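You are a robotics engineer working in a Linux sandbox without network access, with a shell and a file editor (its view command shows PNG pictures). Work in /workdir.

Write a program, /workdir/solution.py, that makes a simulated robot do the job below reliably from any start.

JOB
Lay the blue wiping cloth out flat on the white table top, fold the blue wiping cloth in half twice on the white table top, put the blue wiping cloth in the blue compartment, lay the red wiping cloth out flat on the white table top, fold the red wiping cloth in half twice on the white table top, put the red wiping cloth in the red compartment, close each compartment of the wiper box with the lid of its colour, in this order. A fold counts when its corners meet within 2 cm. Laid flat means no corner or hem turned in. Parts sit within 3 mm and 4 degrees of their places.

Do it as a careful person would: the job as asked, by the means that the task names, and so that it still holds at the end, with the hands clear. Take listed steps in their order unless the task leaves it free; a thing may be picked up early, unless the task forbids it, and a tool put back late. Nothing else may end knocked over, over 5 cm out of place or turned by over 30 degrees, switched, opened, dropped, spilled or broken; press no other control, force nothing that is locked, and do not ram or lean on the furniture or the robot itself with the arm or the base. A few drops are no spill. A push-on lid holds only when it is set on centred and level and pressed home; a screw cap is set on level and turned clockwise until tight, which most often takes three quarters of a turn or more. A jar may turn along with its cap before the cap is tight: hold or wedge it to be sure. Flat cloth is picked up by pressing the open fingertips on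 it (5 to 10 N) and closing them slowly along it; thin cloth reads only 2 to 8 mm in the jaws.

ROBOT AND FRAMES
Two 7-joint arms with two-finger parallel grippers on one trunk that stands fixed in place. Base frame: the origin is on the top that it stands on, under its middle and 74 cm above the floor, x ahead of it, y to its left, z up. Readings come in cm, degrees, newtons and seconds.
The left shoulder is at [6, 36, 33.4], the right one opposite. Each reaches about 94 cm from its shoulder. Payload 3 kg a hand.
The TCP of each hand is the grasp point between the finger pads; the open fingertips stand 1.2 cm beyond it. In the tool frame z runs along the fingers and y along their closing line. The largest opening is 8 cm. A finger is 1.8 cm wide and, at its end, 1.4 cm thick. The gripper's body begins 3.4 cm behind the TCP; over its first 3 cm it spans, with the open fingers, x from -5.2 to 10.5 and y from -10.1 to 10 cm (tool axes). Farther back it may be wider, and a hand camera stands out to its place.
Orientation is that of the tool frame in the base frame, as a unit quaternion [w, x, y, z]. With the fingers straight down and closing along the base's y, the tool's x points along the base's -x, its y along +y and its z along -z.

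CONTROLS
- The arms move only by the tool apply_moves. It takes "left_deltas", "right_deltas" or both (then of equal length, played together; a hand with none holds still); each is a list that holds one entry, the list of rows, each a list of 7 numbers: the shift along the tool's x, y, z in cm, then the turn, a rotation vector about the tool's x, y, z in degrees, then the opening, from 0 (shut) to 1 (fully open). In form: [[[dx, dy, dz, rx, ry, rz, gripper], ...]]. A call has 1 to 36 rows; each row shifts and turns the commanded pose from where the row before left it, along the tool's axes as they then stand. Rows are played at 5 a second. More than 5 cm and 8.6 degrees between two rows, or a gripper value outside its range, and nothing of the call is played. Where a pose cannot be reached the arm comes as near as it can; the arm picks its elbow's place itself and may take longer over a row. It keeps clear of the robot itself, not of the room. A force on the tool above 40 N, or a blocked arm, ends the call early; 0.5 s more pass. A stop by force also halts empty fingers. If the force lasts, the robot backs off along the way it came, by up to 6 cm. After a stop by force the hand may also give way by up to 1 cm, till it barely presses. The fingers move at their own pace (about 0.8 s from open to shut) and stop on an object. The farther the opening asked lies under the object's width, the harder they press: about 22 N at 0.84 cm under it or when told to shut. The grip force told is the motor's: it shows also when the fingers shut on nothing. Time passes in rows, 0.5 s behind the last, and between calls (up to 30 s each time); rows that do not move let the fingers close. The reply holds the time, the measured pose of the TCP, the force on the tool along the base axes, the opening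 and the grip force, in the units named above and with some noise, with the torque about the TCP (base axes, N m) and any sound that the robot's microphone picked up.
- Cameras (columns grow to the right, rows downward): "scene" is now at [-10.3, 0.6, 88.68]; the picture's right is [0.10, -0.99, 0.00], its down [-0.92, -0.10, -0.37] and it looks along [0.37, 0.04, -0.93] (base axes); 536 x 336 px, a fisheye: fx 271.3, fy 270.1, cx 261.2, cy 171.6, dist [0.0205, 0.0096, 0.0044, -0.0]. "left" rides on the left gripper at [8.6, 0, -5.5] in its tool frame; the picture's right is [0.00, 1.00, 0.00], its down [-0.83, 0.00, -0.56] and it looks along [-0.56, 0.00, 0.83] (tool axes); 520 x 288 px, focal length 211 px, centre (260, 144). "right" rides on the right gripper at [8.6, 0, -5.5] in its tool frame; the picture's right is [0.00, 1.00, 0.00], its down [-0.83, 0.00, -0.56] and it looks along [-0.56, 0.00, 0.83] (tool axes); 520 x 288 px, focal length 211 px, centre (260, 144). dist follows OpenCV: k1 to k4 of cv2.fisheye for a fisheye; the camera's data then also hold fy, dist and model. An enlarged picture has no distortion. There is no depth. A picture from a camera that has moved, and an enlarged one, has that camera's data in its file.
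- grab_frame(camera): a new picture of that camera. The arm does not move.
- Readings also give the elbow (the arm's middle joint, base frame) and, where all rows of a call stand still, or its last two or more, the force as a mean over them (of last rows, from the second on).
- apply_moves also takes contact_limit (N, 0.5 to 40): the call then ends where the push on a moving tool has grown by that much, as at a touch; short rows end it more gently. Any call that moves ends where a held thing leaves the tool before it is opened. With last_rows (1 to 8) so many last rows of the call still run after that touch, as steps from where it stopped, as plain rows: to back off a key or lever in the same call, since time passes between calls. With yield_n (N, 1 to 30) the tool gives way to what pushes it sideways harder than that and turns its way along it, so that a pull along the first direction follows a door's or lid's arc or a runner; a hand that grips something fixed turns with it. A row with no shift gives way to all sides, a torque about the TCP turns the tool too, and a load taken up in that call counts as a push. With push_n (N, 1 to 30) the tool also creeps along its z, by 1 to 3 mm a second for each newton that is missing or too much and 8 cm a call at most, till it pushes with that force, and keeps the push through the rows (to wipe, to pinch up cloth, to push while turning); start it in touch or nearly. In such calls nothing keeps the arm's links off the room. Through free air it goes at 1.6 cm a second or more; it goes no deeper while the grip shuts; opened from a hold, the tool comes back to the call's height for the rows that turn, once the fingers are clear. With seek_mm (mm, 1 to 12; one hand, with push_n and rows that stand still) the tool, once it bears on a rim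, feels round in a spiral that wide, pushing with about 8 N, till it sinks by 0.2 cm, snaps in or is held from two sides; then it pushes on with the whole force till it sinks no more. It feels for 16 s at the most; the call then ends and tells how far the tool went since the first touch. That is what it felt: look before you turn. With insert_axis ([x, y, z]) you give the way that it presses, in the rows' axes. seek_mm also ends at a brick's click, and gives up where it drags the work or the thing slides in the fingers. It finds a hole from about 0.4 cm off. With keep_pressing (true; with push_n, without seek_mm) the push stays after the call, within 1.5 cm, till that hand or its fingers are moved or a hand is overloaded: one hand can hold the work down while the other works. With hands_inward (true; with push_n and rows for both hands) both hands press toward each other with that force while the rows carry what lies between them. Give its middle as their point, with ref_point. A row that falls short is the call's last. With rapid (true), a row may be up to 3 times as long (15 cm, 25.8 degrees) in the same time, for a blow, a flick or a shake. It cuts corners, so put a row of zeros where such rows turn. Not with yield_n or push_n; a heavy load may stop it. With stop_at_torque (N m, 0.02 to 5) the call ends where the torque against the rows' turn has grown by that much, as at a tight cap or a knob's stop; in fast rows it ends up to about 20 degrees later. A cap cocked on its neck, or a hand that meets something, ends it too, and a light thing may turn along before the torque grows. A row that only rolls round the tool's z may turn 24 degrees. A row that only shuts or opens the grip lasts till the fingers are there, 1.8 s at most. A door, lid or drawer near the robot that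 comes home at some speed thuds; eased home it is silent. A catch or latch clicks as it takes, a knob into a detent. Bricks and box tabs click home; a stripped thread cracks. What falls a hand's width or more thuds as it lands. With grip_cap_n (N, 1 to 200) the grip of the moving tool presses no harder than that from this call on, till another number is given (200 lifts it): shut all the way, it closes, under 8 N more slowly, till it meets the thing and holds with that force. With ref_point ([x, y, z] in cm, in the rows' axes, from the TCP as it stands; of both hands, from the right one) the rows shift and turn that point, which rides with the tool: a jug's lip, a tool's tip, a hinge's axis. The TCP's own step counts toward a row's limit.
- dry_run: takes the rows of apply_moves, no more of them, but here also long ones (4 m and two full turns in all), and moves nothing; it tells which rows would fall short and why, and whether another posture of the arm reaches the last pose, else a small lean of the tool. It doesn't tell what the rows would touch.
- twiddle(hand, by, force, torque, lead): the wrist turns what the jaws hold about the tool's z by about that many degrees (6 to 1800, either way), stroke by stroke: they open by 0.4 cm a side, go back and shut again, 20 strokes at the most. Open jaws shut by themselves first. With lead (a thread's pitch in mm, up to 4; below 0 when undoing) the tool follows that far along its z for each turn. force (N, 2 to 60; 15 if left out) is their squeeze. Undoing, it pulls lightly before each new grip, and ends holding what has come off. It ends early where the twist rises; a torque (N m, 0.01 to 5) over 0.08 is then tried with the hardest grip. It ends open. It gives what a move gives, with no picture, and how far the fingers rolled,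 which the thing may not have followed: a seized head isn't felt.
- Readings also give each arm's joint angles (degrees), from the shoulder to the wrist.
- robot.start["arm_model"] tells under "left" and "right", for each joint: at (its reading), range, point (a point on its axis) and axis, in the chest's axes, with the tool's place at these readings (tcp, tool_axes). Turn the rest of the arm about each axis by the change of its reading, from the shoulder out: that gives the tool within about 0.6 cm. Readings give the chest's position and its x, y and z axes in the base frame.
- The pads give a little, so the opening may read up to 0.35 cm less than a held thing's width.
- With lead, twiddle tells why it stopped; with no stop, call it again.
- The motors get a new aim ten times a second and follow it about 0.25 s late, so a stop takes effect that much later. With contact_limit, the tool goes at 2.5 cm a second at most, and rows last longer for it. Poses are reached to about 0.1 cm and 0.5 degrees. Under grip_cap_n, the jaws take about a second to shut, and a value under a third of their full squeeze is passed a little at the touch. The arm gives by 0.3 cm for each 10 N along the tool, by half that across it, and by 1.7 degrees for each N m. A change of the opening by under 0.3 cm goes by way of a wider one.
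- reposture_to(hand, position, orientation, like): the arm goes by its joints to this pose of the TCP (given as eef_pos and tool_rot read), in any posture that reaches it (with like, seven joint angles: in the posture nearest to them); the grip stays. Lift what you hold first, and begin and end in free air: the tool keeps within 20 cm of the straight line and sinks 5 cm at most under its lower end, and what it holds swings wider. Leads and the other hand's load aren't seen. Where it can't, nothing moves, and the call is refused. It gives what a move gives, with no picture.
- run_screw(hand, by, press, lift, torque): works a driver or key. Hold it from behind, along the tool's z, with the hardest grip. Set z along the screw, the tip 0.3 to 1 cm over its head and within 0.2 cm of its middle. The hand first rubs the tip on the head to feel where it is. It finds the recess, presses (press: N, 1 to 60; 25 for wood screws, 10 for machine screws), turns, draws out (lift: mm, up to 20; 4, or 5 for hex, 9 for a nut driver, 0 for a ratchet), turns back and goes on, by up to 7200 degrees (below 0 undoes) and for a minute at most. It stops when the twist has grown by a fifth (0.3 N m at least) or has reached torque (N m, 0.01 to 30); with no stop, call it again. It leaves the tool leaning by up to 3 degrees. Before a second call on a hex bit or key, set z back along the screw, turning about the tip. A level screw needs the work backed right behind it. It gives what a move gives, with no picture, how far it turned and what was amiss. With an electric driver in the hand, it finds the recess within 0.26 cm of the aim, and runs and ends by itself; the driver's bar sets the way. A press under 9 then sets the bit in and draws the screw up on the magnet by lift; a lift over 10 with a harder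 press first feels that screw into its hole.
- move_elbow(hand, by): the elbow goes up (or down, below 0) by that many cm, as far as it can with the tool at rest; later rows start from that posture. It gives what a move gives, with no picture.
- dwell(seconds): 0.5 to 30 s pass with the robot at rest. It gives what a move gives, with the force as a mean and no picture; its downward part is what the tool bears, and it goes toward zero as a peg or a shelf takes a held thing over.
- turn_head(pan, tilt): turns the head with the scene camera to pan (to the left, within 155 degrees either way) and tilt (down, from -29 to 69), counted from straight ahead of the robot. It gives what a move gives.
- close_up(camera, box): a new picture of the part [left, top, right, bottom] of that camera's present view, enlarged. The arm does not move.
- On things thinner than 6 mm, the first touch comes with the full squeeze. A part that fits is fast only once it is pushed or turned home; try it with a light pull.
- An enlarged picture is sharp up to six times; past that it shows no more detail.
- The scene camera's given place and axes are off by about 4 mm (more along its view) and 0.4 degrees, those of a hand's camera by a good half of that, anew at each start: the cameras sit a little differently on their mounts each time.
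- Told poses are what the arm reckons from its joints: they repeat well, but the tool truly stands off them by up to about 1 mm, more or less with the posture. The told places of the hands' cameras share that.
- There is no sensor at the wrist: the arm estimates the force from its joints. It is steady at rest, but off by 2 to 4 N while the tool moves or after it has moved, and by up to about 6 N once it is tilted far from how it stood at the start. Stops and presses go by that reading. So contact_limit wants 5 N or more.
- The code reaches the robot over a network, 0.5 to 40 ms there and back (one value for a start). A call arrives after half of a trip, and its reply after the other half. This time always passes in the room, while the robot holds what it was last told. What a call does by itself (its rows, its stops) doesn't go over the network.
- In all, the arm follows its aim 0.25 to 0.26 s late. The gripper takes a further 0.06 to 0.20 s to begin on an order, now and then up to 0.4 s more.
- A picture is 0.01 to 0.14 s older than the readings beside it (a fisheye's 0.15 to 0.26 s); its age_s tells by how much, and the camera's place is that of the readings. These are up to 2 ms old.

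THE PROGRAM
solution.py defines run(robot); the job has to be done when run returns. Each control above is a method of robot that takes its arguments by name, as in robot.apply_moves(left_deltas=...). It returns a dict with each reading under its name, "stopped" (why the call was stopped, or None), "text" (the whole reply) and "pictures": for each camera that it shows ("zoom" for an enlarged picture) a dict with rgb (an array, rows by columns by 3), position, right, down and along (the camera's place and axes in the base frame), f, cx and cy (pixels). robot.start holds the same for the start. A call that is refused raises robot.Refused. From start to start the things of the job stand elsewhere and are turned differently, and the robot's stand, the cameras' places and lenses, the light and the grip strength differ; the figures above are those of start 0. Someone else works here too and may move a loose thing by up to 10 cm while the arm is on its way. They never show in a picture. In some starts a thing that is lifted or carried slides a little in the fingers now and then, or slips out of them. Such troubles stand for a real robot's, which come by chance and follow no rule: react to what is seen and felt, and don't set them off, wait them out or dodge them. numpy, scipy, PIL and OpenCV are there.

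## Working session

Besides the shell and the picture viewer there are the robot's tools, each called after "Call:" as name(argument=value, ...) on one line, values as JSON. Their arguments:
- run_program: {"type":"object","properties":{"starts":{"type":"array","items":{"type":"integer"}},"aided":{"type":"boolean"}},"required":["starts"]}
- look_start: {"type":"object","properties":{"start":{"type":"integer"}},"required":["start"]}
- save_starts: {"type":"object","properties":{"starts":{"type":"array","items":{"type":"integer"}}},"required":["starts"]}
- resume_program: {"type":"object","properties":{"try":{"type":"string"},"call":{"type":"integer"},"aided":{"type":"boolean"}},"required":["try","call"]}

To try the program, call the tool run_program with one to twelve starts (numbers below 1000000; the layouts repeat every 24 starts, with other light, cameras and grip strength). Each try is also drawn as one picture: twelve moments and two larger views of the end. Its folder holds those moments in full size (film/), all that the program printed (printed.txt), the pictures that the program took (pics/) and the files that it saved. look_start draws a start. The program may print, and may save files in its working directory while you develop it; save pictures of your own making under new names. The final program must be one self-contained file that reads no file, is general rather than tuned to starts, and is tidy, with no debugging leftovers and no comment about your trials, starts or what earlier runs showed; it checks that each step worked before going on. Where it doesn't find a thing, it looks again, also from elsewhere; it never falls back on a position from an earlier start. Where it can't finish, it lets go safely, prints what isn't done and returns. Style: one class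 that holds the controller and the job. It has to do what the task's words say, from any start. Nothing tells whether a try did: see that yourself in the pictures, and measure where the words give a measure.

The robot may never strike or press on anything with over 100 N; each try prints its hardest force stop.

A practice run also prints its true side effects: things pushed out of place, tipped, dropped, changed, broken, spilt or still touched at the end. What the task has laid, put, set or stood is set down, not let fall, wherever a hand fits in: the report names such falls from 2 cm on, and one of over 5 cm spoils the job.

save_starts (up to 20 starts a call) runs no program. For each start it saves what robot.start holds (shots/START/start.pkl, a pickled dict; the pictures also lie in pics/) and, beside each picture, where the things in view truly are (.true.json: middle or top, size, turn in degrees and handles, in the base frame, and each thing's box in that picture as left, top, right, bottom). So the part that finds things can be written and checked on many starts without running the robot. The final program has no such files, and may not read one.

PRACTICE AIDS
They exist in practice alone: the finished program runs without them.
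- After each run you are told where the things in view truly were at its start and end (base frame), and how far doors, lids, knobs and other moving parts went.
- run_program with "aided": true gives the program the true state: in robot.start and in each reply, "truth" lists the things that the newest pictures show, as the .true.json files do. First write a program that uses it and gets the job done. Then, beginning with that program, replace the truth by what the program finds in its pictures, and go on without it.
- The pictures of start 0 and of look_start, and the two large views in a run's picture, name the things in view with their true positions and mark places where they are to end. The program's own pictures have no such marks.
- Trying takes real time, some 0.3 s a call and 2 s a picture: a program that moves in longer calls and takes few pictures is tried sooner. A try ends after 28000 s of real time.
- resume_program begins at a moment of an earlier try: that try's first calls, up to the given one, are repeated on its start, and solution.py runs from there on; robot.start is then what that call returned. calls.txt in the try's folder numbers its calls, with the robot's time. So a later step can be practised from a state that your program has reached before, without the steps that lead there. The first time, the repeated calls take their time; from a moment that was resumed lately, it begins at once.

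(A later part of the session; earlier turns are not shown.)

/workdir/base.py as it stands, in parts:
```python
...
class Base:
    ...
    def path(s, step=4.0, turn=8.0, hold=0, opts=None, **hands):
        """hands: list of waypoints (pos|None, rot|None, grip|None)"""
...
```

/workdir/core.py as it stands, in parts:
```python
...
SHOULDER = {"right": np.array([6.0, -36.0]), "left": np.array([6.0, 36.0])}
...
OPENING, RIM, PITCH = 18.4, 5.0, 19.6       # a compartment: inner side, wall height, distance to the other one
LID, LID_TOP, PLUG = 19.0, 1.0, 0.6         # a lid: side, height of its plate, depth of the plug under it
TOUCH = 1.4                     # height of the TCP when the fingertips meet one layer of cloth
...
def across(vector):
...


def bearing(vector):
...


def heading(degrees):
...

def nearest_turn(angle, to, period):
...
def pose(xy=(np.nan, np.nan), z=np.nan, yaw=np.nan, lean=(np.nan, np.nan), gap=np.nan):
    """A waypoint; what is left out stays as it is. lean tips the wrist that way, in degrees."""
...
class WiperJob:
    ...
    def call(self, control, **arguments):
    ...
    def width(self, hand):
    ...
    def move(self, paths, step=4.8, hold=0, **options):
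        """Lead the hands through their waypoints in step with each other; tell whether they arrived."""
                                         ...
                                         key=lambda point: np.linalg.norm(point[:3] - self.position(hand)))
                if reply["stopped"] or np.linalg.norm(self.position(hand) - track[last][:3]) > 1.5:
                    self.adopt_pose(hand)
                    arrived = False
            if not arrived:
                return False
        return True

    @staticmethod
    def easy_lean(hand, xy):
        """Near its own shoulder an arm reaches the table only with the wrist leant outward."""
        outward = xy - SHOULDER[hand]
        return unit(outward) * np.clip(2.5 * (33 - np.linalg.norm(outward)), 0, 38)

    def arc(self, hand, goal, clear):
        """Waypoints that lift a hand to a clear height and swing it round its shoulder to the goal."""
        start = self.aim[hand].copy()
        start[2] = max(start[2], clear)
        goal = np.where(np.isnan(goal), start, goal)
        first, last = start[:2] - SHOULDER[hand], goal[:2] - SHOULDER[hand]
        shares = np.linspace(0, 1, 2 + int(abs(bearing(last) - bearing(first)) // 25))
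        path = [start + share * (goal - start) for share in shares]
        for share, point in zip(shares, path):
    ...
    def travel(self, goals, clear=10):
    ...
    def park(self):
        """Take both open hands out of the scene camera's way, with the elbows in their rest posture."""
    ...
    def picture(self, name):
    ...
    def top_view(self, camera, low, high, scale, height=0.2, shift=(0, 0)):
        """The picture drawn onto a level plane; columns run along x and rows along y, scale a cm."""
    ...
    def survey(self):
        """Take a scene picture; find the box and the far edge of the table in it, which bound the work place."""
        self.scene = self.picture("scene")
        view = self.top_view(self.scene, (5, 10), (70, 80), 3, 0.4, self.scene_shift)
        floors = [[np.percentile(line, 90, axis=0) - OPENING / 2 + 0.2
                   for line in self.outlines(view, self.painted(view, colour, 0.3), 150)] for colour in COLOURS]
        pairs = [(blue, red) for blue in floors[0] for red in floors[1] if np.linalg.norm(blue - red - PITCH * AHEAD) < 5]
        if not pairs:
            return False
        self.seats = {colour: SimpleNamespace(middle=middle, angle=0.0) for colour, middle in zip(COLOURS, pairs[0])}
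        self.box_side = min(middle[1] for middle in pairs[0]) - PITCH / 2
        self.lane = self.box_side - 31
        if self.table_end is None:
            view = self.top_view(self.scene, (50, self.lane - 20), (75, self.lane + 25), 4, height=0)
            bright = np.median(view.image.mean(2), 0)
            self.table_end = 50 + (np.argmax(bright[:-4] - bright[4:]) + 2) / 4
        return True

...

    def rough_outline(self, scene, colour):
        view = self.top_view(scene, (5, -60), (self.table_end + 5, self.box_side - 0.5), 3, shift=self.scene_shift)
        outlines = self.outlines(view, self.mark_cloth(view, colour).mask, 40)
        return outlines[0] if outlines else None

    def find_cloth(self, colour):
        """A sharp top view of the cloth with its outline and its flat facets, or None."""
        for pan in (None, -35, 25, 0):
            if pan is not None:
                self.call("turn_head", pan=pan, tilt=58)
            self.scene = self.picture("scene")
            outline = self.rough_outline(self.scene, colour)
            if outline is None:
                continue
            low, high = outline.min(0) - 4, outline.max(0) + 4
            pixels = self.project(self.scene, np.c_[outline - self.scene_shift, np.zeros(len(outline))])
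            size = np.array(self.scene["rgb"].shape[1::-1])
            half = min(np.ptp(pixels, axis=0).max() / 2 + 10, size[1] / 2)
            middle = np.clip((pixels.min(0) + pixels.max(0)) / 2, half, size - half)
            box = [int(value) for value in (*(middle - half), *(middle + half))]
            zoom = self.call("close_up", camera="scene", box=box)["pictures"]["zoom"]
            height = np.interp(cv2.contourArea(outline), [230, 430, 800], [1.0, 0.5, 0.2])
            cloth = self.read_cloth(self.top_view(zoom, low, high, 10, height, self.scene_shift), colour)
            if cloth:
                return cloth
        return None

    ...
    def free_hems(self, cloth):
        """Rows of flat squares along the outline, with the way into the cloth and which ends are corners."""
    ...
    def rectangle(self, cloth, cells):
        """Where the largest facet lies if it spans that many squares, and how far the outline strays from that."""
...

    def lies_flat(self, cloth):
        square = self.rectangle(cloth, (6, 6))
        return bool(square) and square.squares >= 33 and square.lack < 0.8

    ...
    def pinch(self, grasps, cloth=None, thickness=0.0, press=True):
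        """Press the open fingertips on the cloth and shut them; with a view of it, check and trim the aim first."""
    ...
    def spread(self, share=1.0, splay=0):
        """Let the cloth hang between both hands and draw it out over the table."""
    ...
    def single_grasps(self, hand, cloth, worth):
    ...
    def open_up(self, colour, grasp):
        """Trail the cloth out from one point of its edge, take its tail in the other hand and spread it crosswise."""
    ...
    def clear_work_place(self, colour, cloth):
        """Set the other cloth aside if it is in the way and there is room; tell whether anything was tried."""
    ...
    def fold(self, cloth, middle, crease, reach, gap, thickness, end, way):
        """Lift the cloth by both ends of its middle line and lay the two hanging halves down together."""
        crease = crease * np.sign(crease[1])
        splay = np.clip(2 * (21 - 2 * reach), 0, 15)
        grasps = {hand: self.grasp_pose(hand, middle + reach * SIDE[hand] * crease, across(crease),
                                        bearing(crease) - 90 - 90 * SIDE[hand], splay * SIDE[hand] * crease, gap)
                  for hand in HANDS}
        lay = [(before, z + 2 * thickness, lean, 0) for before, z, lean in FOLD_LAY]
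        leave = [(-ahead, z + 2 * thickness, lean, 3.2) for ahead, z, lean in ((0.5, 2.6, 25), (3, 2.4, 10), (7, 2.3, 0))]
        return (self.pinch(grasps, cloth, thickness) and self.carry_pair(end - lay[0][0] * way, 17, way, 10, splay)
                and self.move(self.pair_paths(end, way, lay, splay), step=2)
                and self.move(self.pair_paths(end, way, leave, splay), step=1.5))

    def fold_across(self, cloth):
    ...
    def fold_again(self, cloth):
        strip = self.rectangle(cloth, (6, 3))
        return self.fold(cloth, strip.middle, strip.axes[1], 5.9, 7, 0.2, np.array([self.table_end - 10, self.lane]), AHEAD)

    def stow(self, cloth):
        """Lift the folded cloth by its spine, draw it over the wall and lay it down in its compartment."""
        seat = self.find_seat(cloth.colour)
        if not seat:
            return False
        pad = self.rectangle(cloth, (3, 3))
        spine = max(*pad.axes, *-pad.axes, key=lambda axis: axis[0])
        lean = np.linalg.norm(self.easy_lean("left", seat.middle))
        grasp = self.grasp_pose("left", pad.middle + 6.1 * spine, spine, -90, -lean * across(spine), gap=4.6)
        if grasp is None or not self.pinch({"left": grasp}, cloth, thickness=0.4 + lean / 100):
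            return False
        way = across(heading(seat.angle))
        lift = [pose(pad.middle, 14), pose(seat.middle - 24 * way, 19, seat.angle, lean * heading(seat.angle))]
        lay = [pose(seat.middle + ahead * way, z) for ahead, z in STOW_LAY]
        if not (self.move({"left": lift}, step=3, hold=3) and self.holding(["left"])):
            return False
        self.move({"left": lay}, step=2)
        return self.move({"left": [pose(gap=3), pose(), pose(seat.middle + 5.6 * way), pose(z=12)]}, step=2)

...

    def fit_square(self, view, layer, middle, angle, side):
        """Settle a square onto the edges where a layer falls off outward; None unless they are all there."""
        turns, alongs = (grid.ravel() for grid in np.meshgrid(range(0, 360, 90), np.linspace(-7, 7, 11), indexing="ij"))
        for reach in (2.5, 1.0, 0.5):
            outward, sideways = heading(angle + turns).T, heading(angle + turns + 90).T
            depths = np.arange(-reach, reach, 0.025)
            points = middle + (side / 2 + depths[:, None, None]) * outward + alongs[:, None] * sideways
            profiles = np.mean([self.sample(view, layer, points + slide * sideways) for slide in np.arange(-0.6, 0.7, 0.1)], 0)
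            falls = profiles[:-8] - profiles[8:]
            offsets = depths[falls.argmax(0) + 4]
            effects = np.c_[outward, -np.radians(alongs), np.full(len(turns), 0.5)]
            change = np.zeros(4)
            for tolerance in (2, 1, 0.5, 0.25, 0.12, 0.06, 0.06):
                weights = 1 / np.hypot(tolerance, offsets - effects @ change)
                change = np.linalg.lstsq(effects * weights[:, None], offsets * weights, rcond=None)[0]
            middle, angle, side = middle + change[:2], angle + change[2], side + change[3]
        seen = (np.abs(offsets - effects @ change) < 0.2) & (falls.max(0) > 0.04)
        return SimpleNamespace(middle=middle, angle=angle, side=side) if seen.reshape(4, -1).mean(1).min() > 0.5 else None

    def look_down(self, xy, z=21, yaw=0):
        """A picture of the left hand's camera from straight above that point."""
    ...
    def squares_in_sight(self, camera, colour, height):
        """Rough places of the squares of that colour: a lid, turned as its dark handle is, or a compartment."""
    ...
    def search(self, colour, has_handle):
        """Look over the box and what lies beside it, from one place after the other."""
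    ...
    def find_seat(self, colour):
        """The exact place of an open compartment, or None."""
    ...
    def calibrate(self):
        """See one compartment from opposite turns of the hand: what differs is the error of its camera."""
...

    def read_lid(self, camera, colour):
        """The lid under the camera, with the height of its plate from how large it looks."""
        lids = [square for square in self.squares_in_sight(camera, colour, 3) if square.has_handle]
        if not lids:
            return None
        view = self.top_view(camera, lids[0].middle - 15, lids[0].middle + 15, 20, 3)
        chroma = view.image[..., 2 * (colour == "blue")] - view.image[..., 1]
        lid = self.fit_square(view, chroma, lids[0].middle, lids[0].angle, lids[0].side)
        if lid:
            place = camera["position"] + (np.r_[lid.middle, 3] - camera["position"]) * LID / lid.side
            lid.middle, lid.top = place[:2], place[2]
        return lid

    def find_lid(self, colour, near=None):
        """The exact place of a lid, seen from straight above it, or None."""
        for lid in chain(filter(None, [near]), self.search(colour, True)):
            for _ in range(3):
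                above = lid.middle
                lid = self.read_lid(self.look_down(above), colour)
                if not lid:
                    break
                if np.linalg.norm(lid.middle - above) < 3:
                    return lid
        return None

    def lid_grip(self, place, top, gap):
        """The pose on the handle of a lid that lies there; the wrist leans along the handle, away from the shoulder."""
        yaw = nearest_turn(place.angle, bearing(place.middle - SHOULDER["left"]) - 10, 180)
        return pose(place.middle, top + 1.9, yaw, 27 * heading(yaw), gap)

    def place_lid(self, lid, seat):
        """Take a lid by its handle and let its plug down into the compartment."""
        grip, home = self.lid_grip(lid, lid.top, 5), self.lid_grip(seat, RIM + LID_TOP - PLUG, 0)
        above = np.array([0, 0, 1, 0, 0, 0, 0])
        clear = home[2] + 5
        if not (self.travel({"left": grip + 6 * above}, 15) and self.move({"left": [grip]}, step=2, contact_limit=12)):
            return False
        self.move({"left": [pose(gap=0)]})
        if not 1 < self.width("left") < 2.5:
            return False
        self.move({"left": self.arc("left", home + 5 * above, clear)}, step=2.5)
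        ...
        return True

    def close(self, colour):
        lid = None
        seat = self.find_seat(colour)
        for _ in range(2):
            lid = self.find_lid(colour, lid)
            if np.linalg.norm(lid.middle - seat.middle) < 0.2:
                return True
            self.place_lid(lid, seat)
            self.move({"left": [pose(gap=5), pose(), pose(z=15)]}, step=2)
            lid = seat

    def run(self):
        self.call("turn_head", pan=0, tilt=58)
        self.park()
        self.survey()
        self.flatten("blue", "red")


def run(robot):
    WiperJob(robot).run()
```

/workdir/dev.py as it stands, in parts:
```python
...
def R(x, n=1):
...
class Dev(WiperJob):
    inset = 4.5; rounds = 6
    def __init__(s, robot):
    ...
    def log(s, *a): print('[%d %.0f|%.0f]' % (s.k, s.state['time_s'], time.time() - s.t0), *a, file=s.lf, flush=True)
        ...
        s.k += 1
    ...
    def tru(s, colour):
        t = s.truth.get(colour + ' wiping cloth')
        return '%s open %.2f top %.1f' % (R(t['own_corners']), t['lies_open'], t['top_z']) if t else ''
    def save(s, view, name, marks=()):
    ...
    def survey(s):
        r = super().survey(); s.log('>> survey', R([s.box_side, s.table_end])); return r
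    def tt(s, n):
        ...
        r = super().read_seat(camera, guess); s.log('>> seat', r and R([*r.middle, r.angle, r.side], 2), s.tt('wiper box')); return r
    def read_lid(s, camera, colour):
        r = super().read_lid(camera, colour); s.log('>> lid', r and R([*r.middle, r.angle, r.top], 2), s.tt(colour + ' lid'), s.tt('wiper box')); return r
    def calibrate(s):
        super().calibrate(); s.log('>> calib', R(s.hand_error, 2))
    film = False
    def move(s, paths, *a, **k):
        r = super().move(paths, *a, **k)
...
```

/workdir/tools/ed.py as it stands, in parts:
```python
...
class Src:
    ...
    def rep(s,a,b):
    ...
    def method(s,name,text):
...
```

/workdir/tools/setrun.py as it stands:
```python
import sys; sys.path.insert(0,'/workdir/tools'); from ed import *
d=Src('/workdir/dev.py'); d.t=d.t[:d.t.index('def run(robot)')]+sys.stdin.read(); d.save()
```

View /workdir/view/a.png

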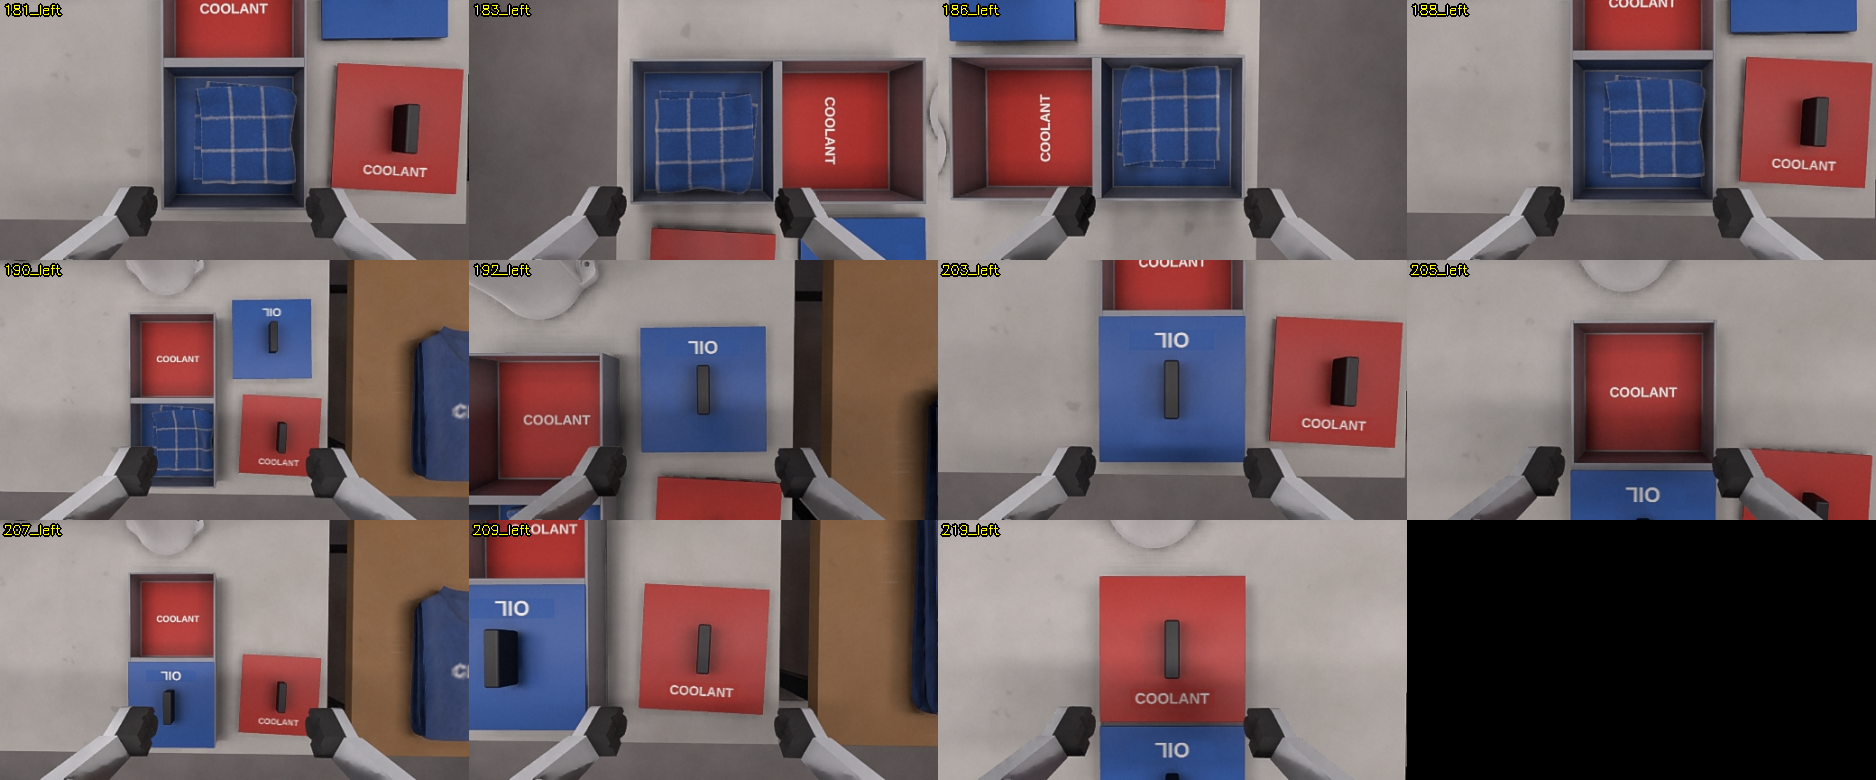

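```bash
cd /workdir && python3 - <<'E'
import sys; sys.path.insert(0,'tools')
from ed import *
s=Src()
s.rep("19.0, 1.0, 0.6  ","19.0, 0.95, 0.7 ")
s.rep("def fit_square(self, view, layer, middle, angle, side):","def fit_square(self, view, layer, middle, angle, side, edges=(0, 90, 180, 270)):")
s.rep("np.meshgrid(range(0, 360, 90), np","np.meshgrid(edges, np")
s.rep('''        return SimpleNamespace(middle=middle, angle=angle, side=side) if seen.reshape(4, -1).mean(1).min() > 0.5 else None''',
'''        if seen.reshape(len(edges), -1).mean(1).min() < 0.5:
            return None
        return SimpleNamespace(middle=middle, angle=angle, side=side)''')
s.method('read_lid','''
    def read_lid(self, camera, colour, guess, height, edges=(0, 90, 180, 270)):
        """The exact place of a lid, with the height of its plate from how large it looks."""
        view = self.top_view(camera, guess.middle - 15, guess.middle + 15, 20, height)
        chroma = view.image[..., 2 * (colour == "blue")] - view.image[..., 1]
        lid = self.fit_square(view, chroma, guess.middle, guess.angle, guess.side, edges)
        if lid:
            place = camera["position"] + (np.r_[lid.middle, height] - camera["position"]) * LID / lid.side
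            lid.middle, lid.top, lid.colour = place[:2], place[2], colour
        return lid
''')
s.method('find_lid','''
    def find_lid(self, colour, near=None):
        """A lid as seen from straight above it, or None."""
        for guess in chain(filter(None, [near]), self.search(colour, True)):
            above = guess.middle
            for _ in range(3):
                camera = self.look_down(above)
                lids = [square for square in self.squares_in_sight(camera, colour, 3) if square.has_handle]
                if not lids:
                    break
                lid = self.read_lid(camera, colour, lids[0], 3)
                if lid and np.linalg.norm(lid.middle - above) < 3:
                    return lid
                above = lids[0].middle
        return None
''')
s.method('lid_grip','''
    @staticmethod
    def lid_grip(place, top, gap):
        """The pose on the handle of a lid at that place; the wrist leans along the handle, away from the shoulder."""
        yaw = nearest_turn(place.angle, bearing(place.middle - SHOULDER["left"]) - 5, 180)
        return pose(place.middle, top + 1.95, yaw, 28 * heading(yaw), gap)
''')
s.method('place_lid','''
    def held_lid(self, colour):
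        """Where the lid in the hand is, by the three edges that the hand's camera sees; None if it is not there."""
        aim = self.aim["left"]
        guess = SimpleNamespace(middle=aim[:2], angle=aim[3], side=LID)
        if not 1 < self.width("left") < 2.5:
            return None
        return self.read_lid(self.picture("left"), colour, guess, aim[2] - 1.95, edges=(90, 180, 270))

    def move_lid(self, lid, place, top):
        """Take a lid by its handle, trim it over that place, press it down there lightly and let it go."""
        if (self.travel({"left": self.lid_grip(lid, lid.top + 5, 5)}, 15)
                and self.move({"left": [self.lid_grip(lid, lid.top, 5)]}, step=2, contact_limit=12)
                and self.move({"left": [pose(gap=0)]}) and self.held_lid(lid.colour)):
            self.move({"left": self.arc("left", self.lid_grip(place, RIM + 4, 0), RIM + 6.5)}, step=2.5)
            self.move({"left": [self.lid_grip(place, top + 2, 0)]}, step=1.5, hold=1, contact_limit=12)
            held = self.held_lid(lid.colour)
            trim = place.middle - held.middle if held else 0
            self.move({"left": [pose(place.middle + trim, top + 3.4), pose(z=top + 1.55)]}, step=0.25, contact_limit=10)
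        self.move({"left": [pose(gap=5), pose(), pose(z=15)]}, step=2.5)
''')
s.method('close','''
    def close(self, colour):
        """Set the lid on its compartment until it is seen to sit there, centred and home."""
        seat, lid, resting = None, None, None
        for _ in range(8):
            if not lid or lid.top < 3:
                seat = self.find_seat(colour)
            lid = seat and self.find_lid(colour, lid)
            if not lid:
                return False
            if lid.top < 3 or not resting:
                resting, place, top = resting or lid, seat, RIM + LID_TOP - PLUG
            else:
                place, top = resting, LID_TOP
            self.move_lid(lid, place, top)
            lid = self.find_lid(colour, place)
            if lid and np.linalg.norm(lid.middle - seat.middle) < 0.25 and lid.top < RIM + LID_TOP - PLUG + 0.2:
                return True
        return False
''')
s.method('lies_flat','''
    def layers(self, cloth):
        """1 for a cloth that lies flat, 2 and 4 for one that is neatly folded once and twice, else 0."""
        for layers, cells, lack, excess in ((1, (6, 6), 0.95, 2.0), (2, (6, 3), 1.2, 1.3), (4, (3, 3), 1.2, 1.6)):
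            shape = self.rectangle(cloth, cells)
            if shape and shape.squares >= 32 / layers and shape.lack < lack and shape.excess < excess:
                return layers
        return 0
''')
s.rep('''            self.scene = self.picture("scene")
            outline = self.rough_outline(self.scene, colour)
            if outline is None:''','''            self.survey()
            outline = self.rough_outline(colour)
            if outline is None:''')
s.rep("def rough_outline(self, scene, colour):\n        view = self.top_view(scene,","def rough_outline(self, colour):\n        view = self.top_view(self.scene,")
s.rep("self.rough_outline(self.scene, colour)","self.rough_outline(colour)")
s.method('flatten','''
    def smooth(self, cloth, misses):
        """Spread the cloth from a free hem; open it up first if it shows none."""
        plans = sorted(filter(None, map(self.hem_plan, self.free_hems(cloth))), key=lambda plan: -plan.worth)
        if plans and misses < 2:
            plan = plans[misses % len(plans)]
            return self.pinch(plan.grasps, cloth) and self.spread(splay=plan.splay)
        singles = self.single_grasps("right", cloth, lambda xy: np.linalg.norm(xy - cloth.middle))
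        return bool(singles) and self.open_up(cloth.colour, singles[misses % len(singles)])
''')
s.rep('''        return (self.pinch(grasps, cloth, thickness) and self.carry''','''        return (all(grasp is not None for grasp in grasps.values()) and self.pinch(grasps, cloth, thickness)
                and self.carry''')
s.rep("self.fold(cloth, strip.middle, strip.axes[1], 5.9,","self.fold(cloth, strip.middle + 0.25 * across(crease), crease, 6.2,")
s.rep("        strip = self.rectangle(cloth, (6, 3))\n","        strip = self.rectangle(cloth, (6, 3))\n        crease = strip.axes[1] * np.sign(strip.axes[1][1])\n")
s.rep("pad.middle + 6.1 * spine, spine, -90, -lean * across(spine), gap=4.6","pad.middle + 6.5 * spine, spine, -90, -lean * across(spine), gap=4.2")
s.method('run','''
    # ------------------------------------------------------------------ the job

    def put_away(self, colour, other):
        """Look at the cloth and take the step that its shape calls for, until it lies in its compartment."""
        misses, clearings = 0, 0
        for _ in range(self.rounds):
            self.park()
            cloth = self.find_cloth(colour)
            if not cloth:
                return False
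            if other and clearings < 4 and self.clear_work_place(other, cloth):
                clearings += 1
                continue
            layers = self.layers(cloth) if misses < 3 else 0
            if layers == 4:
                worked = self.stow(cloth)
                if worked:
                    self.find_seat(colour)
                    return True
            elif layers:
                worked = self.fold_across(cloth) if layers == 1 else self.fold_again(cloth)
            else:
                worked = self.smooth(cloth, misses % 3)
            misses = 0 if worked else misses + 1
        return False

    def run(self):
        self.call("turn_head", pan=0, tilt=58)
        self.park()
        self.survey()
        self.calibrate()
        self.put_away("blue", "red") and self.put_away("red", None) and self.close("blue") and self.close("red")
        self.park()
''')
s.save()
d=Src('/workdir/dev.py')
d.rep("inset = 4.5; rounds = 6","rounds = 11")
d.rep('''def read_lid(s, camera, colour):
        r = super().read_lid(camera, colour);''','''def read_lid(s, camera, colour, *a, **k):
        r = super().read_lid(camera, colour, *a, **k);''')
d.rep("r = super().survey(); s.log('>> survey', R([s.box_side, s.table_end])); return r","r = super().survey(); s.log('> survey' if r else '>> NO survey', s.box_side, s.table_end); return r")
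d.rep("    film = False\n",'''    def find_seat(s, colour):
        r = super().find_seat(colour)
        t = s.truth.get(colour + ' wiping cloth')
        if t and t['centre'][1] > s.box_side - 5:
            s.save(s.top_view(s.state['pictures']['left'], s.seats[colour].middle - 13, s.seats[colour].middle + 13, 10, 1.2), 'box%d' % s.k); s.log('>> inbox', s.tru(colour))
        return r
    def layers(s, cloth):
        r = super().layers(cloth); s.log('>> layers' if r else 'layers', r); return r
    film = False
''')
d.rep("""        return '%s open %.2f top %.1f' % (R(t['own_corners']), t['lies_open'], t['top_z']) if t else ''""",
"""        if not t: return ''
        c = np.array(t['own_corners']); d = np.sort(np.linalg.norm(c[:, None] - c, axis=2), 1)
        return 'open %.2f top %.1f pair %.1f all %.1f %s' % (t['lies_open'], t['top_z'], d[:, 1].max(), d.max(), R(c))""")
d.save()
E
python3 tools/setrun.py <<'E'
def run(robot):
    Dev(robot).run()
E
tail -30 core.py
```

```text
            cloth = self.find_cloth(colour)
            if not cloth:
                return False
            if other and clearings < 4 and self.clear_work_place(other, cloth):
                clearings += 1
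                continue
            layers = self.layers(cloth) if misses < 3 else 0
            if layers == 4:
                worked = self.stow(cloth)
                if worked:
                    self.find_seat(colour)
                    return True
            elif layers:
                worked = self.fold_across(cloth) if layers == 1 else self.fold_again(cloth)
            else:
                worked = self.smooth(cloth, misses % 3)
            misses = 0 if worked else misses + 1
        return False

    def run(self):
        self.call("turn_head", pan=0, tilt=58)
        self.park()
        self.survey()
        self.calibrate()
        self.put_away("blue", "red") and self.put_away("red", None) and self.close("blue") and self.close("red")
        self.park()


def run(robot):
    WiperJob(robot).run()
```

Call:
run_program(starts=[1,2,3,4,5,7,8,9,10,11,13,18], aided=true)

```text
start 1: the program ran to its end; ended at 345 s after 186 calls; force stops 0; side effects: none; picture: runs/026_start1/film.png
truly, at the start (base frame, cm): blue wiping cloth middle [51.4, -15.1, 1.9], its own corners [[49.2, -16.6, 0.1], [44.0, -8.7, 3.9], [46.9, -15.3, 5.4], [61.7, -17.9, 0.1]], 24% lying open; white table top top [19.5, 11.0, 0.0], turned 90.0 degrees; blue compartment top [48.3, 39.0, 0.4], turned 90.0 degrees; red wiping cloth middle [23.0, -21.0, 1.5], its own corners [[28.2, -31.5, 0.1], [26.8, -21.5, 0.1], [27.2, -8.1, 0.1], [13.8, -19.2, 0.1]], 33% lying open; red compartment top [28.7, 39.0, 0.4], turned 90.0 degrees; blue lid middle [25.6, 62.5, 1.8], turned 88.0 degrees; red lid middle [50.6, 64.0, 1.8], turned 90.0 degrees; wiper box middle [38.5, 39.0, 2.5], turned 90.0 degrees
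truly, at the end (base frame, cm): blue wiping cloth middle [44.5, -1.7, 0.2], its own corners [[58.8, -15.9, 0.1], [59.1, 11.5, 0.1], [29.9, 13.1, 0.1], [30.4, -14.9, 2.4]], 97% lying open; white table top top [19.5, 11.0, 0.0], turned 90.0 degrees; blue compartment top [48.3, 39.0, 0.4], turned 90.0 degrees; red wiping cloth middle [48.1, -44.6, 1.7], its own corners [[58.1, -50.9, 0.4], [52.6, -41.5, 0.1], [55.6, -40.9, 0.1], [48.1, -43.0, 0.1]], 25% lying open; red compartment top [28.7, 39.0, 0.4], turned 90.0 degrees; blue lid middle [25.6, 62.5, 1.8], turned 88.0 degrees; red lid middle [50.6, 64.0, 1.8], turned 90.0 degrees; wiper box middle [38.5, 39.0, 2.5], turned 90.0 degrees

start 2: the program ran to its end; ended at 316 s after 170 calls; force stops 1, the hardest at 40 N; side effects: none; picture: runs/026_start2/film.png
truly, at the start (base frame, cm): blue wiping cloth middle [49.1, -14.5, 1.8], its own corners [[47.6, -16.9, 0.1], [41.6, -11.1, 3.1], [47.3, -19.9, 2.8], [58.6, -18.5, 0.1]], 23% lying open; white table top top [19.5, 11.0, 0.0], turned 90.0 degrees; blue compartment top [48.3, 39.0, 0.4], turned 90.0 degrees; red wiping cloth middle [25.4, -19.7, 1.7], its own corners [[23.8, -28.5, 0.1], [27.9, -21.3, 0.1], [33.6, -8.3, 0.1], [16.9, -22.9, 0.1]], 29% lying open; red compartment top [28.7, 39.0, 0.4], turned 90.0 degrees; blue lid middle [22.4, 62.9, 1.8], turned -64.0 degrees; red lid middle [49.1, 63.2, 1.8], turned 92.0 degrees
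truly, at the end (base frame, cm): blue wiping cloth middle [42.1, -1.0, 0.2], its own corners [[56.2, 13.6, 1.3], [56.8, -15.6, 0.5], [27.7, -15.6, 1.3], [28.3, 11.4, 0.1]], 100% lying open; white table top top [19.5, 11.0, 0.0], turned 90.0 degrees; blue compartment top [48.3, 39.0, 0.4], turned 90.0 degrees; red wiping cloth middle [46.9, -44.3, 2.1], its own corners [[44.5, -44.7, 0.1], [45.1, -39.8, 0.1], [57.3, -45.5, 0.1], [42.4, -46.3, 0.6]], 19% lying open; red compartment top [28.7, 39.0, 0.4], turned 90.0 degrees; blue lid middle [22.4, 62.9, 1.8], turned -64.0 degrees; red lid middle [49.1, 63.2, 1.8], turned 92.0 degrees; wiper box middle [38.5, 39.0, 2.5], turned 90.0 degrees

start 3: the program ran to its end; ended at 338 s after 178 calls; force stops 0; side effects: none; picture: runs/026_start3/film.png
truly, at the start (base frame, cm): blue wiping cloth middle [48.5, -15.3, 1.8], its own corners [[47.1, -16.9, 0.1], [41.3, -9.3, 3.0], [44.9, -18.1, 5.2], [58.4, -21.1, 0.1]], 25% lying open; white table top top [19.5, 11.0, 0.0], turned 90.0 degrees; blue compartment top [48.3, 39.0, 0.4], turned 90.0 degrees; red wiping cloth middle [22.5, -16.7, 1.5], its own corners [[23.2, -27.4, 0.1], [26.2, -18.1, 0.1], [31.3, -6.5, 0.1], [14.7, -11.4, 0.1]], 32% lying open; red compartment top [28.7, 39.0, 0.4], turned 90.0 degrees; blue lid middle [14.7, 65.6, 1.8], turned 129.0 degrees; red lid middle [48.7, 61.6, 1.8], turned 94.0 degrees
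truly, at the end (base frame, cm): blue wiping cloth middle [43.8, -1.6, 0.2], its own corners [[58.8, 12.4, 0.1], [58.4, -15.6, 0.1], [28.8, -16.1, 0.1], [33.4, 7.5, 0.1]], 96% lying open; white table top top [19.5, 11.0, 0.0], turned 90.0 degrees; blue compartment top [48.3, 39.0, 0.4], turned 90.0 degrees; red wiping cloth middle [47.9, -47.0, 2.0], its own corners [[44.0, -49.1, 0.1], [41.4, -45.6, 0.1], [55.9, -49.2, 0.1], [46.4, -43.5, 0.5]], 19% lying open; red compartment top [28.7, 39.0, 0.4], turned 90.0 degrees; red lid middle [48.7, 61.6, 1.8], turned 94.0 degrees; wiper box middle [38.5, 39.0, 2.5], turned 90.0 degrees

start 4: the program ran to its end; ended at 582 s after 315 calls; force stops 0; side effects: none; picture: runs/026_start4/film.png
truly, at the start (base frame, cm): blue wiping cloth middle [47.4, -18.1, 1.9], its own corners [[46.9, -18.7, 0.1], [42.6, -7.7, 0.1], [44.3, -19.0, 5.0], [56.2, -20.0, 0.1]], 26% lying open; white table top top [19.5, 11.0, 0.0], turned 90.0 degrees; blue compartment top [48.3, 39.0, 0.4], turned 90.0 degrees; red wiping cloth middle [23.4, -16.2, 1.4], its own corners [[23.9, -26.2, 0.1], [26.6, -17.5, 0.1], [29.5, -3.4, 0.1], [12.9, -19.6, 0.1]], 32% lying open; red compartment top [28.7, 39.0, 0.4], turned 90.0 degrees; blue lid middle [15.4, 62.7, 1.8], turned 20.0 degrees; red lid middle [43.3, 73.7, 1.8], turned -37.0 degrees
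truly, at the end (base frame, cm): blue wiping cloth middle [48.5, 38.0, 0.8], its own corners [[55.4, 29.9, 1.1], [53.9, 31.1, 2.6], [55.4, 32.0, 1.2], [55.0, 32.1, 1.5]], 27% lying open; white table top top [19.5, 11.0, 0.0], turned 90.0 degrees; blue compartment top [48.3, 39.0, 0.4], turned 90.0 degrees; red wiping cloth middle [50.8, -1.7, 1.5], its own corners [[46.6, -8.9, 0.3], [44.6, -9.4, 0.2], [43.7, -5.7, 2.1], [42.8, -2.5, 1.1]], 24% lying open; red compartment top [28.7, 39.0, 0.4], turned 90.0 degrees; red lid middle [43.3, 73.7, 1.8], turned -37.0 degrees; wiper box middle [38.5, 39.0, 2.5], turned 90.0 degrees

start 5: the program ran to its end; ended at 293 s after 165 calls; force stops 0; side effects: none; picture: runs/026_start5/film.png
truly, at the start (base frame, cm): blue wiping cloth middle [50.5, -17.9, 1.8], its own corners [[48.8, -20.2, 0.1], [44.2, -11.9, 3.0], [48.5, -23.0, 1.6], [57.5, -23.9, 0.1]], 25% lying open; white table top top [19.5, 11.0, 0.0], turned 90.0 degrees; blue compartment top [48.3, 39.0, 0.4], turned 90.0 degrees; red wiping cloth middle [19.1, -20.8, 1.6], its own corners [[22.1, -32.5, 0.4], [21.9, -22.6, 0.1], [26.1, -8.3, 0.1], [9.3, -20.6, 0.1]], 32% lying open; red compartment top [28.7, 39.0, 0.4], turned 90.0 degrees; blue lid middle [17.1, 61.6, 1.8], turned 88.0 degrees; red lid middle [49.9, 61.5, 1.8], turned -95.0 degrees
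truly, at the end (base frame, cm): blue wiping cloth middle [43.5, 5.1, 0.6], its own corners [[57.4, -8.6, 0.6], [53.8, 8.0, 0.1], [30.7, 15.7, 0.1], [28.0, -5.9, 0.1]], 72% lying open; white table top top [19.5, 11.0, 0.0], turned 90.0 degrees; blue compartment top [48.3, 39.0, 0.4], turned 90.0 degrees; red wiping cloth middle [47.4, -42.6, 2.3], its own corners [[50.7, -45.5, 0.1], [46.3, -37.1, 0.1], [54.4, -48.6, 1.5], [46.3, -41.8, 1.5]], 15% lying open; red compartment top [28.7, 39.0, 0.4], turned 90.0 degrees; red lid middle [49.9, 61.5, 1.8], turned -95.0 degrees; wiper box middle [38.5, 39.0, 2.5], turned 90.0 degrees

start 7: the program ran to its end; ended at 580 s after 307 calls; force stops 0; side effects: none; picture: runs/026_start7/film.png
truly, at the start (base frame, cm): blue wiping cloth middle [48.4, -18.8, 1.7], its own corners [[48.5, -18.3, 0.1], [43.3, -11.8, 2.5], [46.1, -21.9, 3.9], [55.1, -26.7, 0.1]], 23% lying open; white table top top [19.5, 11.0, 0.0], turned 90.0 degrees; blue compartment top [48.3, 39.0, 0.4], turned 90.0 degrees; red wiping cloth middle [25.3, -14.1, 1.6], its own corners [[24.2, -23.5, 0.1], [27.6, -15.6, 0.1], [33.2, -4.1, 1.4], [15.5, -16.0, 0.3]], 24% lying open; red compartment top [28.7, 39.0, 0.4], turned 90.0 degrees; blue lid middle [17.5, 63.5, 1.8], turned -13.0 degrees; red lid middle [49.3, 62.2, 1.8], turned 87.0 degrees
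truly, at the end (base frame, cm): blue wiping cloth middle [48.2, 35.1, 2.6], its own corners [[42.0, 24.6, 0.1], [46.9, 23.3, 2.2], [55.6, 33.1, 0.9], [54.1, 31.0, 0.5]], 32% lying open; white table top top [19.5, 11.0, 0.0], turned 90.0 degrees; blue compartment top [48.3, 39.0, 0.4], turned 90.0 degrees; red wiping cloth middle [46.9, -2.8, 0.4], its own corners [[57.9, 13.9, 0.1], [40.3, -8.1, 0.1], [43.3, -22.8, 0.4], [31.4, 3.0, 0.1]], 66% lying open; red compartment top [28.7, 39.0, 0.4], turned 90.0 degrees; red lid middle [49.3, 62.2, 1.8], turned 87.0 degrees; wiper box middle [38.5, 39.0, 2.5], turned 90.0 degrees

start 8: the program ran to its end; ended at 291 s after 171 calls; force stops 2, the hardest at 40 N; side effects: none; picture: runs/026_start8/film.png
truly, at the start (base frame, cm): blue wiping cloth middle [49.4, -22.5, 1.5], its own corners [[49.0, -22.1, 0.1], [46.5, -12.0, 0.1], [44.6, -23.8, 4.0], [59.6, -23.0, 0.1]], 26% lying open; white table top top [19.5, 11.0, 0.0], turned 90.0 degrees; blue compartment top [48.3, 39.0, 0.4], turned 90.0 degrees; red wiping cloth middle [23.2, -16.6, 1.7], its own corners [[28.0, -29.3, 2.1], [27.5, -17.6, 0.1], [28.5, -4.0, 0.1], [15.4, -14.8, 0.1]], 32% lying open; red compartment top [28.7, 39.0, 0.4], turned 90.0 degrees; blue lid middle [18.5, 61.5, 1.8], turned 81.0 degrees; red lid middle [43.3, 61.5, 1.8], turned 79.0 degrees
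truly, at the end (base frame, cm): blue wiping cloth middle [45.6, -5.4, 0.7], its own corners [[52.7, -6.1, 1.5], [32.9, -13.3, 0.1], [33.4, 7.4, 0.1], [58.4, 7.8, 1.6]], 70% lying open; white table top top [19.5, 11.0, 0.0], turned 90.0 degrees; blue compartment top [48.3, 39.0, 0.4], turned 90.0 degrees; red wiping cloth middle [47.2, -44.7, 1.8], its own corners [[47.8, -47.7, 0.1], [48.7, -39.2, 0.2], [56.7, -44.9, 0.1], [43.2, -43.6, 0.1]], 20% lying open; red compartment top [28.7, 39.0, 0.4], turned 90.0 degrees; red lid middle [43.3, 61.5, 1.8], turned 79.0 degrees; wiper box middle [38.5, 39.0, 2.5], turned 90.0 degrees

start 9: the program ran to its end; ended at 313 s after 177 calls; force stops 0; side effects: none; picture: runs/026_start9/film.png
truly, at the start (base frame, cm): blue wiping cloth middle [50.2, -26.1, 1.7], its own corners [[49.1, -26.0, 0.1], [43.7, -20.5, 2.9], [46.5, -29.9, 2.8], [58.8, -31.2, 0.1]], 26% lying open; white table top top [19.5, 11.0, 0.0], turned 90.0 degrees; blue compartment top [48.3, 39.0, 0.4], turned 90.0 degrees; red wiping cloth middle [21.7, -18.7, 1.4], its own corners [[21.9, -28.8, 0.1], [24.4, -20.3, 0.1], [27.8, -5.5, 0.1], [11.5, -22.4, 0.1]], 33% lying open; red compartment top [28.7, 39.0, 0.4], turned 90.0 degrees; blue lid middle [18.3, 61.2, 1.8], turned 174.0 degrees; red lid middle [42.7, 61.8, 1.8], turned 80.0 degrees
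truly, at the end (base frame, cm): blue wiping cloth middle [43.3, -0.7, 0.2], its own corners [[29.8, 15.2, 0.1], [29.8, -12.4, 3.0], [56.9, -16.5, 0.8], [59.1, 11.6, 0.1]], 98% lying open; white table top top [19.5, 11.0, 0.0], turned 90.0 degrees; blue compartment top [48.3, 39.0, 0.4], turned 90.0 degrees; red wiping cloth middle [47.4, -44.8, 2.1], its own corners [[55.7, -47.4, 0.1], [46.5, -39.5, 0.1], [55.1, -49.3, 0.2], [44.6, -46.7, 0.1]], 20% lying open; red compartment top [28.7, 39.0, 0.4], turned 90.0 degrees; red lid middle [42.7, 61.8, 1.8], turned 80.0 degrees; wiper box middle [38.5, 39.0, 2.5], turned 90.0 degrees

start 10: the program ran to its end; ended at 346 s after 190 calls; force stops 0; side effects: none; picture: runs/026_start10/film.png
truly, at the start (base frame, cm): blue wiping cloth middle [50.9, -21.4, 1.7], its own corners [[49.6, -22.0, 0.1], [44.6, -13.9, 3.7], [49.7, -25.8, 2.6], [61.0, -27.6, 0.1]], 25% lying open; white table top top [19.5, 11.0, 0.0], turned 90.0 degrees; blue compartment top [48.3, 39.0, 0.4], turned 90.0 degrees; red wiping cloth middle [28.6, -22.0, 1.6], its own corners [[27.8, -31.8, 0.1], [30.9, -23.8, 0.1], [37.0, -11.1, 1.1], [18.5, -24.8, 0.1]], 29% lying open; red compartment top [28.7, 39.0, 0.4], turned 90.0 degrees; blue lid middle [19.7, 62.1, 1.8], turned -173.0 degrees; red lid middle [47.7, 71.6, 1.8], turned -130.0 degrees
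truly, at the end (base frame, cm): blue wiping cloth middle [43.3, -0.1, 0.2], its own corners [[56.5, -15.6, 1.1], [28.6, -12.6, 0.1], [29.7, 15.6, 0.1], [57.0, 12.2, 0.1]], 98% lying open; white table top top [19.5, 11.0, 0.0], turned 90.0 degrees; blue compartment top [48.3, 39.0, 0.4], turned 90.0 degrees; red wiping cloth middle [47.6, -44.4, 1.9], its own corners [[47.3, -48.8, 0.1], [44.3, -44.6, 0.1], [60.0, -43.0, 0.1], [46.8, -47.2, 1.0]], 23% lying open; red compartment top [28.7, 39.0, 0.4], turned 90.0 degrees; red lid middle [47.7, 71.6, 1.8], turned -130.0 degrees; wiper box middle [38.5, 39.0, 2.5], turned 90.0 degrees

start 11: the program ran to its end; ended at 301 s after 166 calls; force stops 0; side effects: none; picture: runs/026_start11/film.png
truly, at the start (base frame, cm): blue wiping cloth middle [50.4, -24.6, 1.9], its own corners [[49.1, -24.5, 0.1], [44.8, -18.0, 3.4], [50.8, -26.9, 2.5], [59.5, -29.7, 0.1]], 27% lying open; white table top top [19.5, 11.0, 0.0], turned 90.0 degrees; blue compartment top [48.3, 39.0, 0.4], turned 90.0 degrees; red wiping cloth middle [20.3, -21.5, 1.7], its own corners [[17.7, -31.0, 0.1], [22.4, -22.8, 0.1], [28.7, -10.1, 0.2], [12.5, -25.1, 0.1]], 29% lying open; red compartment top [28.7, 39.0, 0.4], turned 90.0 degrees; blue lid middle [23.4, 62.2, 1.8], turned -101.0 degrees; red lid middle [47.6, 62.0, 1.8], turned 0.0 degrees
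truly, at the end (base frame, cm): blue wiping cloth middle [41.2, -1.2, 0.2], its own corners [[56.1, 13.1, 0.2], [27.3, 13.1, 1.8], [26.7, -15.2, 0.1], [56.1, -15.9, 0.4]], 100% lying open; white table top top [19.5, 11.0, 0.0], turned 90.0 degrees; blue compartment top [48.3, 39.0, 0.4], turned 90.0 degrees; red wiping cloth middle [46.0, -44.8, 2.3], its own corners [[41.7, -48.7, 0.1], [44.5, -40.5, 0.2], [56.7, -46.7, 0.1], [41.5, -46.3, 1.0]], 20% lying open; red compartment top [28.7, 39.0, 0.4], turned 90.0 degrees; blue lid middle [23.4, 62.2, 1.8], turned -101.0 degrees; red lid middle [47.6, 62.0, 1.8], turned 0.0 degrees; wiper box middle [38.5, 39.0, 2.5], turned 90.0 degrees

start 13: the program ran to its end; ended at 287 s after 165 calls; force stops 0; side effects: none; picture: runs/026_start13/film.png
truly, at the start (base frame, cm): blue wiping cloth middle [47.7, -24.1, 1.7], its own corners [[47.6, -23.1, 0.1], [46.0, -10.5, 0.1], [43.1, -27.4, 3.8], [55.3, -31.1, 0.1]], 30% lying open; white table top top [19.5, 11.0, 0.0], turned 90.0 degrees; blue compartment top [48.3, 39.0, 0.4], turned 90.0 degrees; red wiping cloth middle [20.7, -20.1, 1.5], its own corners [[23.1, -30.2, 0.1], [23.3, -20.9, 0.1], [26.1, -8.3, 0.4], [10.8, -25.1, 0.1]], 31% lying open; red compartment top [28.7, 39.0, 0.4], turned 90.0 degrees; blue lid middle [21.9, 66.2, 1.8], turned 110.0 degrees; red lid middle [47.4, 64.4, 1.8], turned 88.0 degrees
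truly, at the end (base frame, cm): blue wiping cloth middle [43.6, 0.7, 0.2], its own corners [[30.5, 16.8, 0.1], [29.0, -11.7, 1.9], [57.2, -14.9, 0.1], [59.4, 12.9, 1.0]], 99% lying open; white table top top [19.5, 11.0, 0.0], turned 90.0 degrees; blue compartment top [48.3, 39.0, 0.4], turned 90.0 degrees; red wiping cloth middle [48.0, -43.7, 1.8], its own corners [[55.9, -53.2, 0.2], [55.1, -42.5, 0.5], [59.2, -41.1, 0.1], [37.5, -41.8, 0.1]], 28% lying open; red compartment top [28.7, 39.0, 0.4], turned 90.0 degrees; blue lid middle [21.9, 66.2, 1.8], turned 110.0 degrees; red lid middle [47.4, 64.4, 1.8], turned 88.0 degrees; wiper box middle [38.5, 39.0, 2.5], turned 90.0 degrees

start 18: the program ran to its end; ended at 619 s after 335 calls; force stops 2, the hardest at 40 N; side effects: none; picture: runs/026_start18/film.png
truly, at the start (base frame, cm): blue wiping cloth middle [50.0, -21.9, 1.8], its own corners [[48.2, -23.4, 0.1], [42.3, -17.9, 3.0], [46.3, -26.2, 4.1], [59.8, -25.7, 0.1]], 23% lying open; white table top top [19.5, 6.0, 0.0], turned 90.0 degrees; blue compartment top [48.3, 34.0, 0.4], turned 90.0 degrees; red wiping cloth middle [27.4, -21.9, 1.5], its own corners [[26.3, -31.5, 0.1], [30.1, -24.1, 0.1], [35.2, -10.4, 0.1], [16.8, -22.9, 0.3]], 31% lying open; red compartment top [28.7, 34.0, 0.4], turned 90.0 degrees; blue lid middle [21.3, 57.2, 1.8], turned 71.0 degrees; red lid middle [48.8, 57.0, 1.8], turned 89.0 degrees; folded blue t-shirt middle [37.5, 104.2, 2.9], turned 91.0 degrees
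truly, at the end (base frame, cm): blue wiping cloth middle [47.2, 29.5, 2.6], its own corners [[45.4, 19.4, 1.2], [53.3, 24.9, 1.2], [54.1, 25.1, 0.9], [44.9, 19.1, 5.2]], 26% lying open; white table top top [19.5, 6.0, 0.0], turned 90.0 degrees; red wiping cloth middle [43.5, -10.5, 0.8], its own corners [[32.2, -19.8, 0.8], [29.0, -0.6, 0.1], [57.7, 1.0, 0.8], [48.6, -14.6, 1.1]], 62% lying open; red compartment top [28.7, 34.0, 0.4], turned 90.0 degrees; blue lid middle [21.3, 57.2, 1.8], turned 71.0 degrees; red lid middle [48.8, 57.0, 1.8], turned 89.0 degrees; wiper box middle [38.5, 34.0, 2.5], turned 90.0 degrees
```

```bash
cd /workdir; python3 tools/ov.py 026 135 1 15
```

```text
(no output)
```

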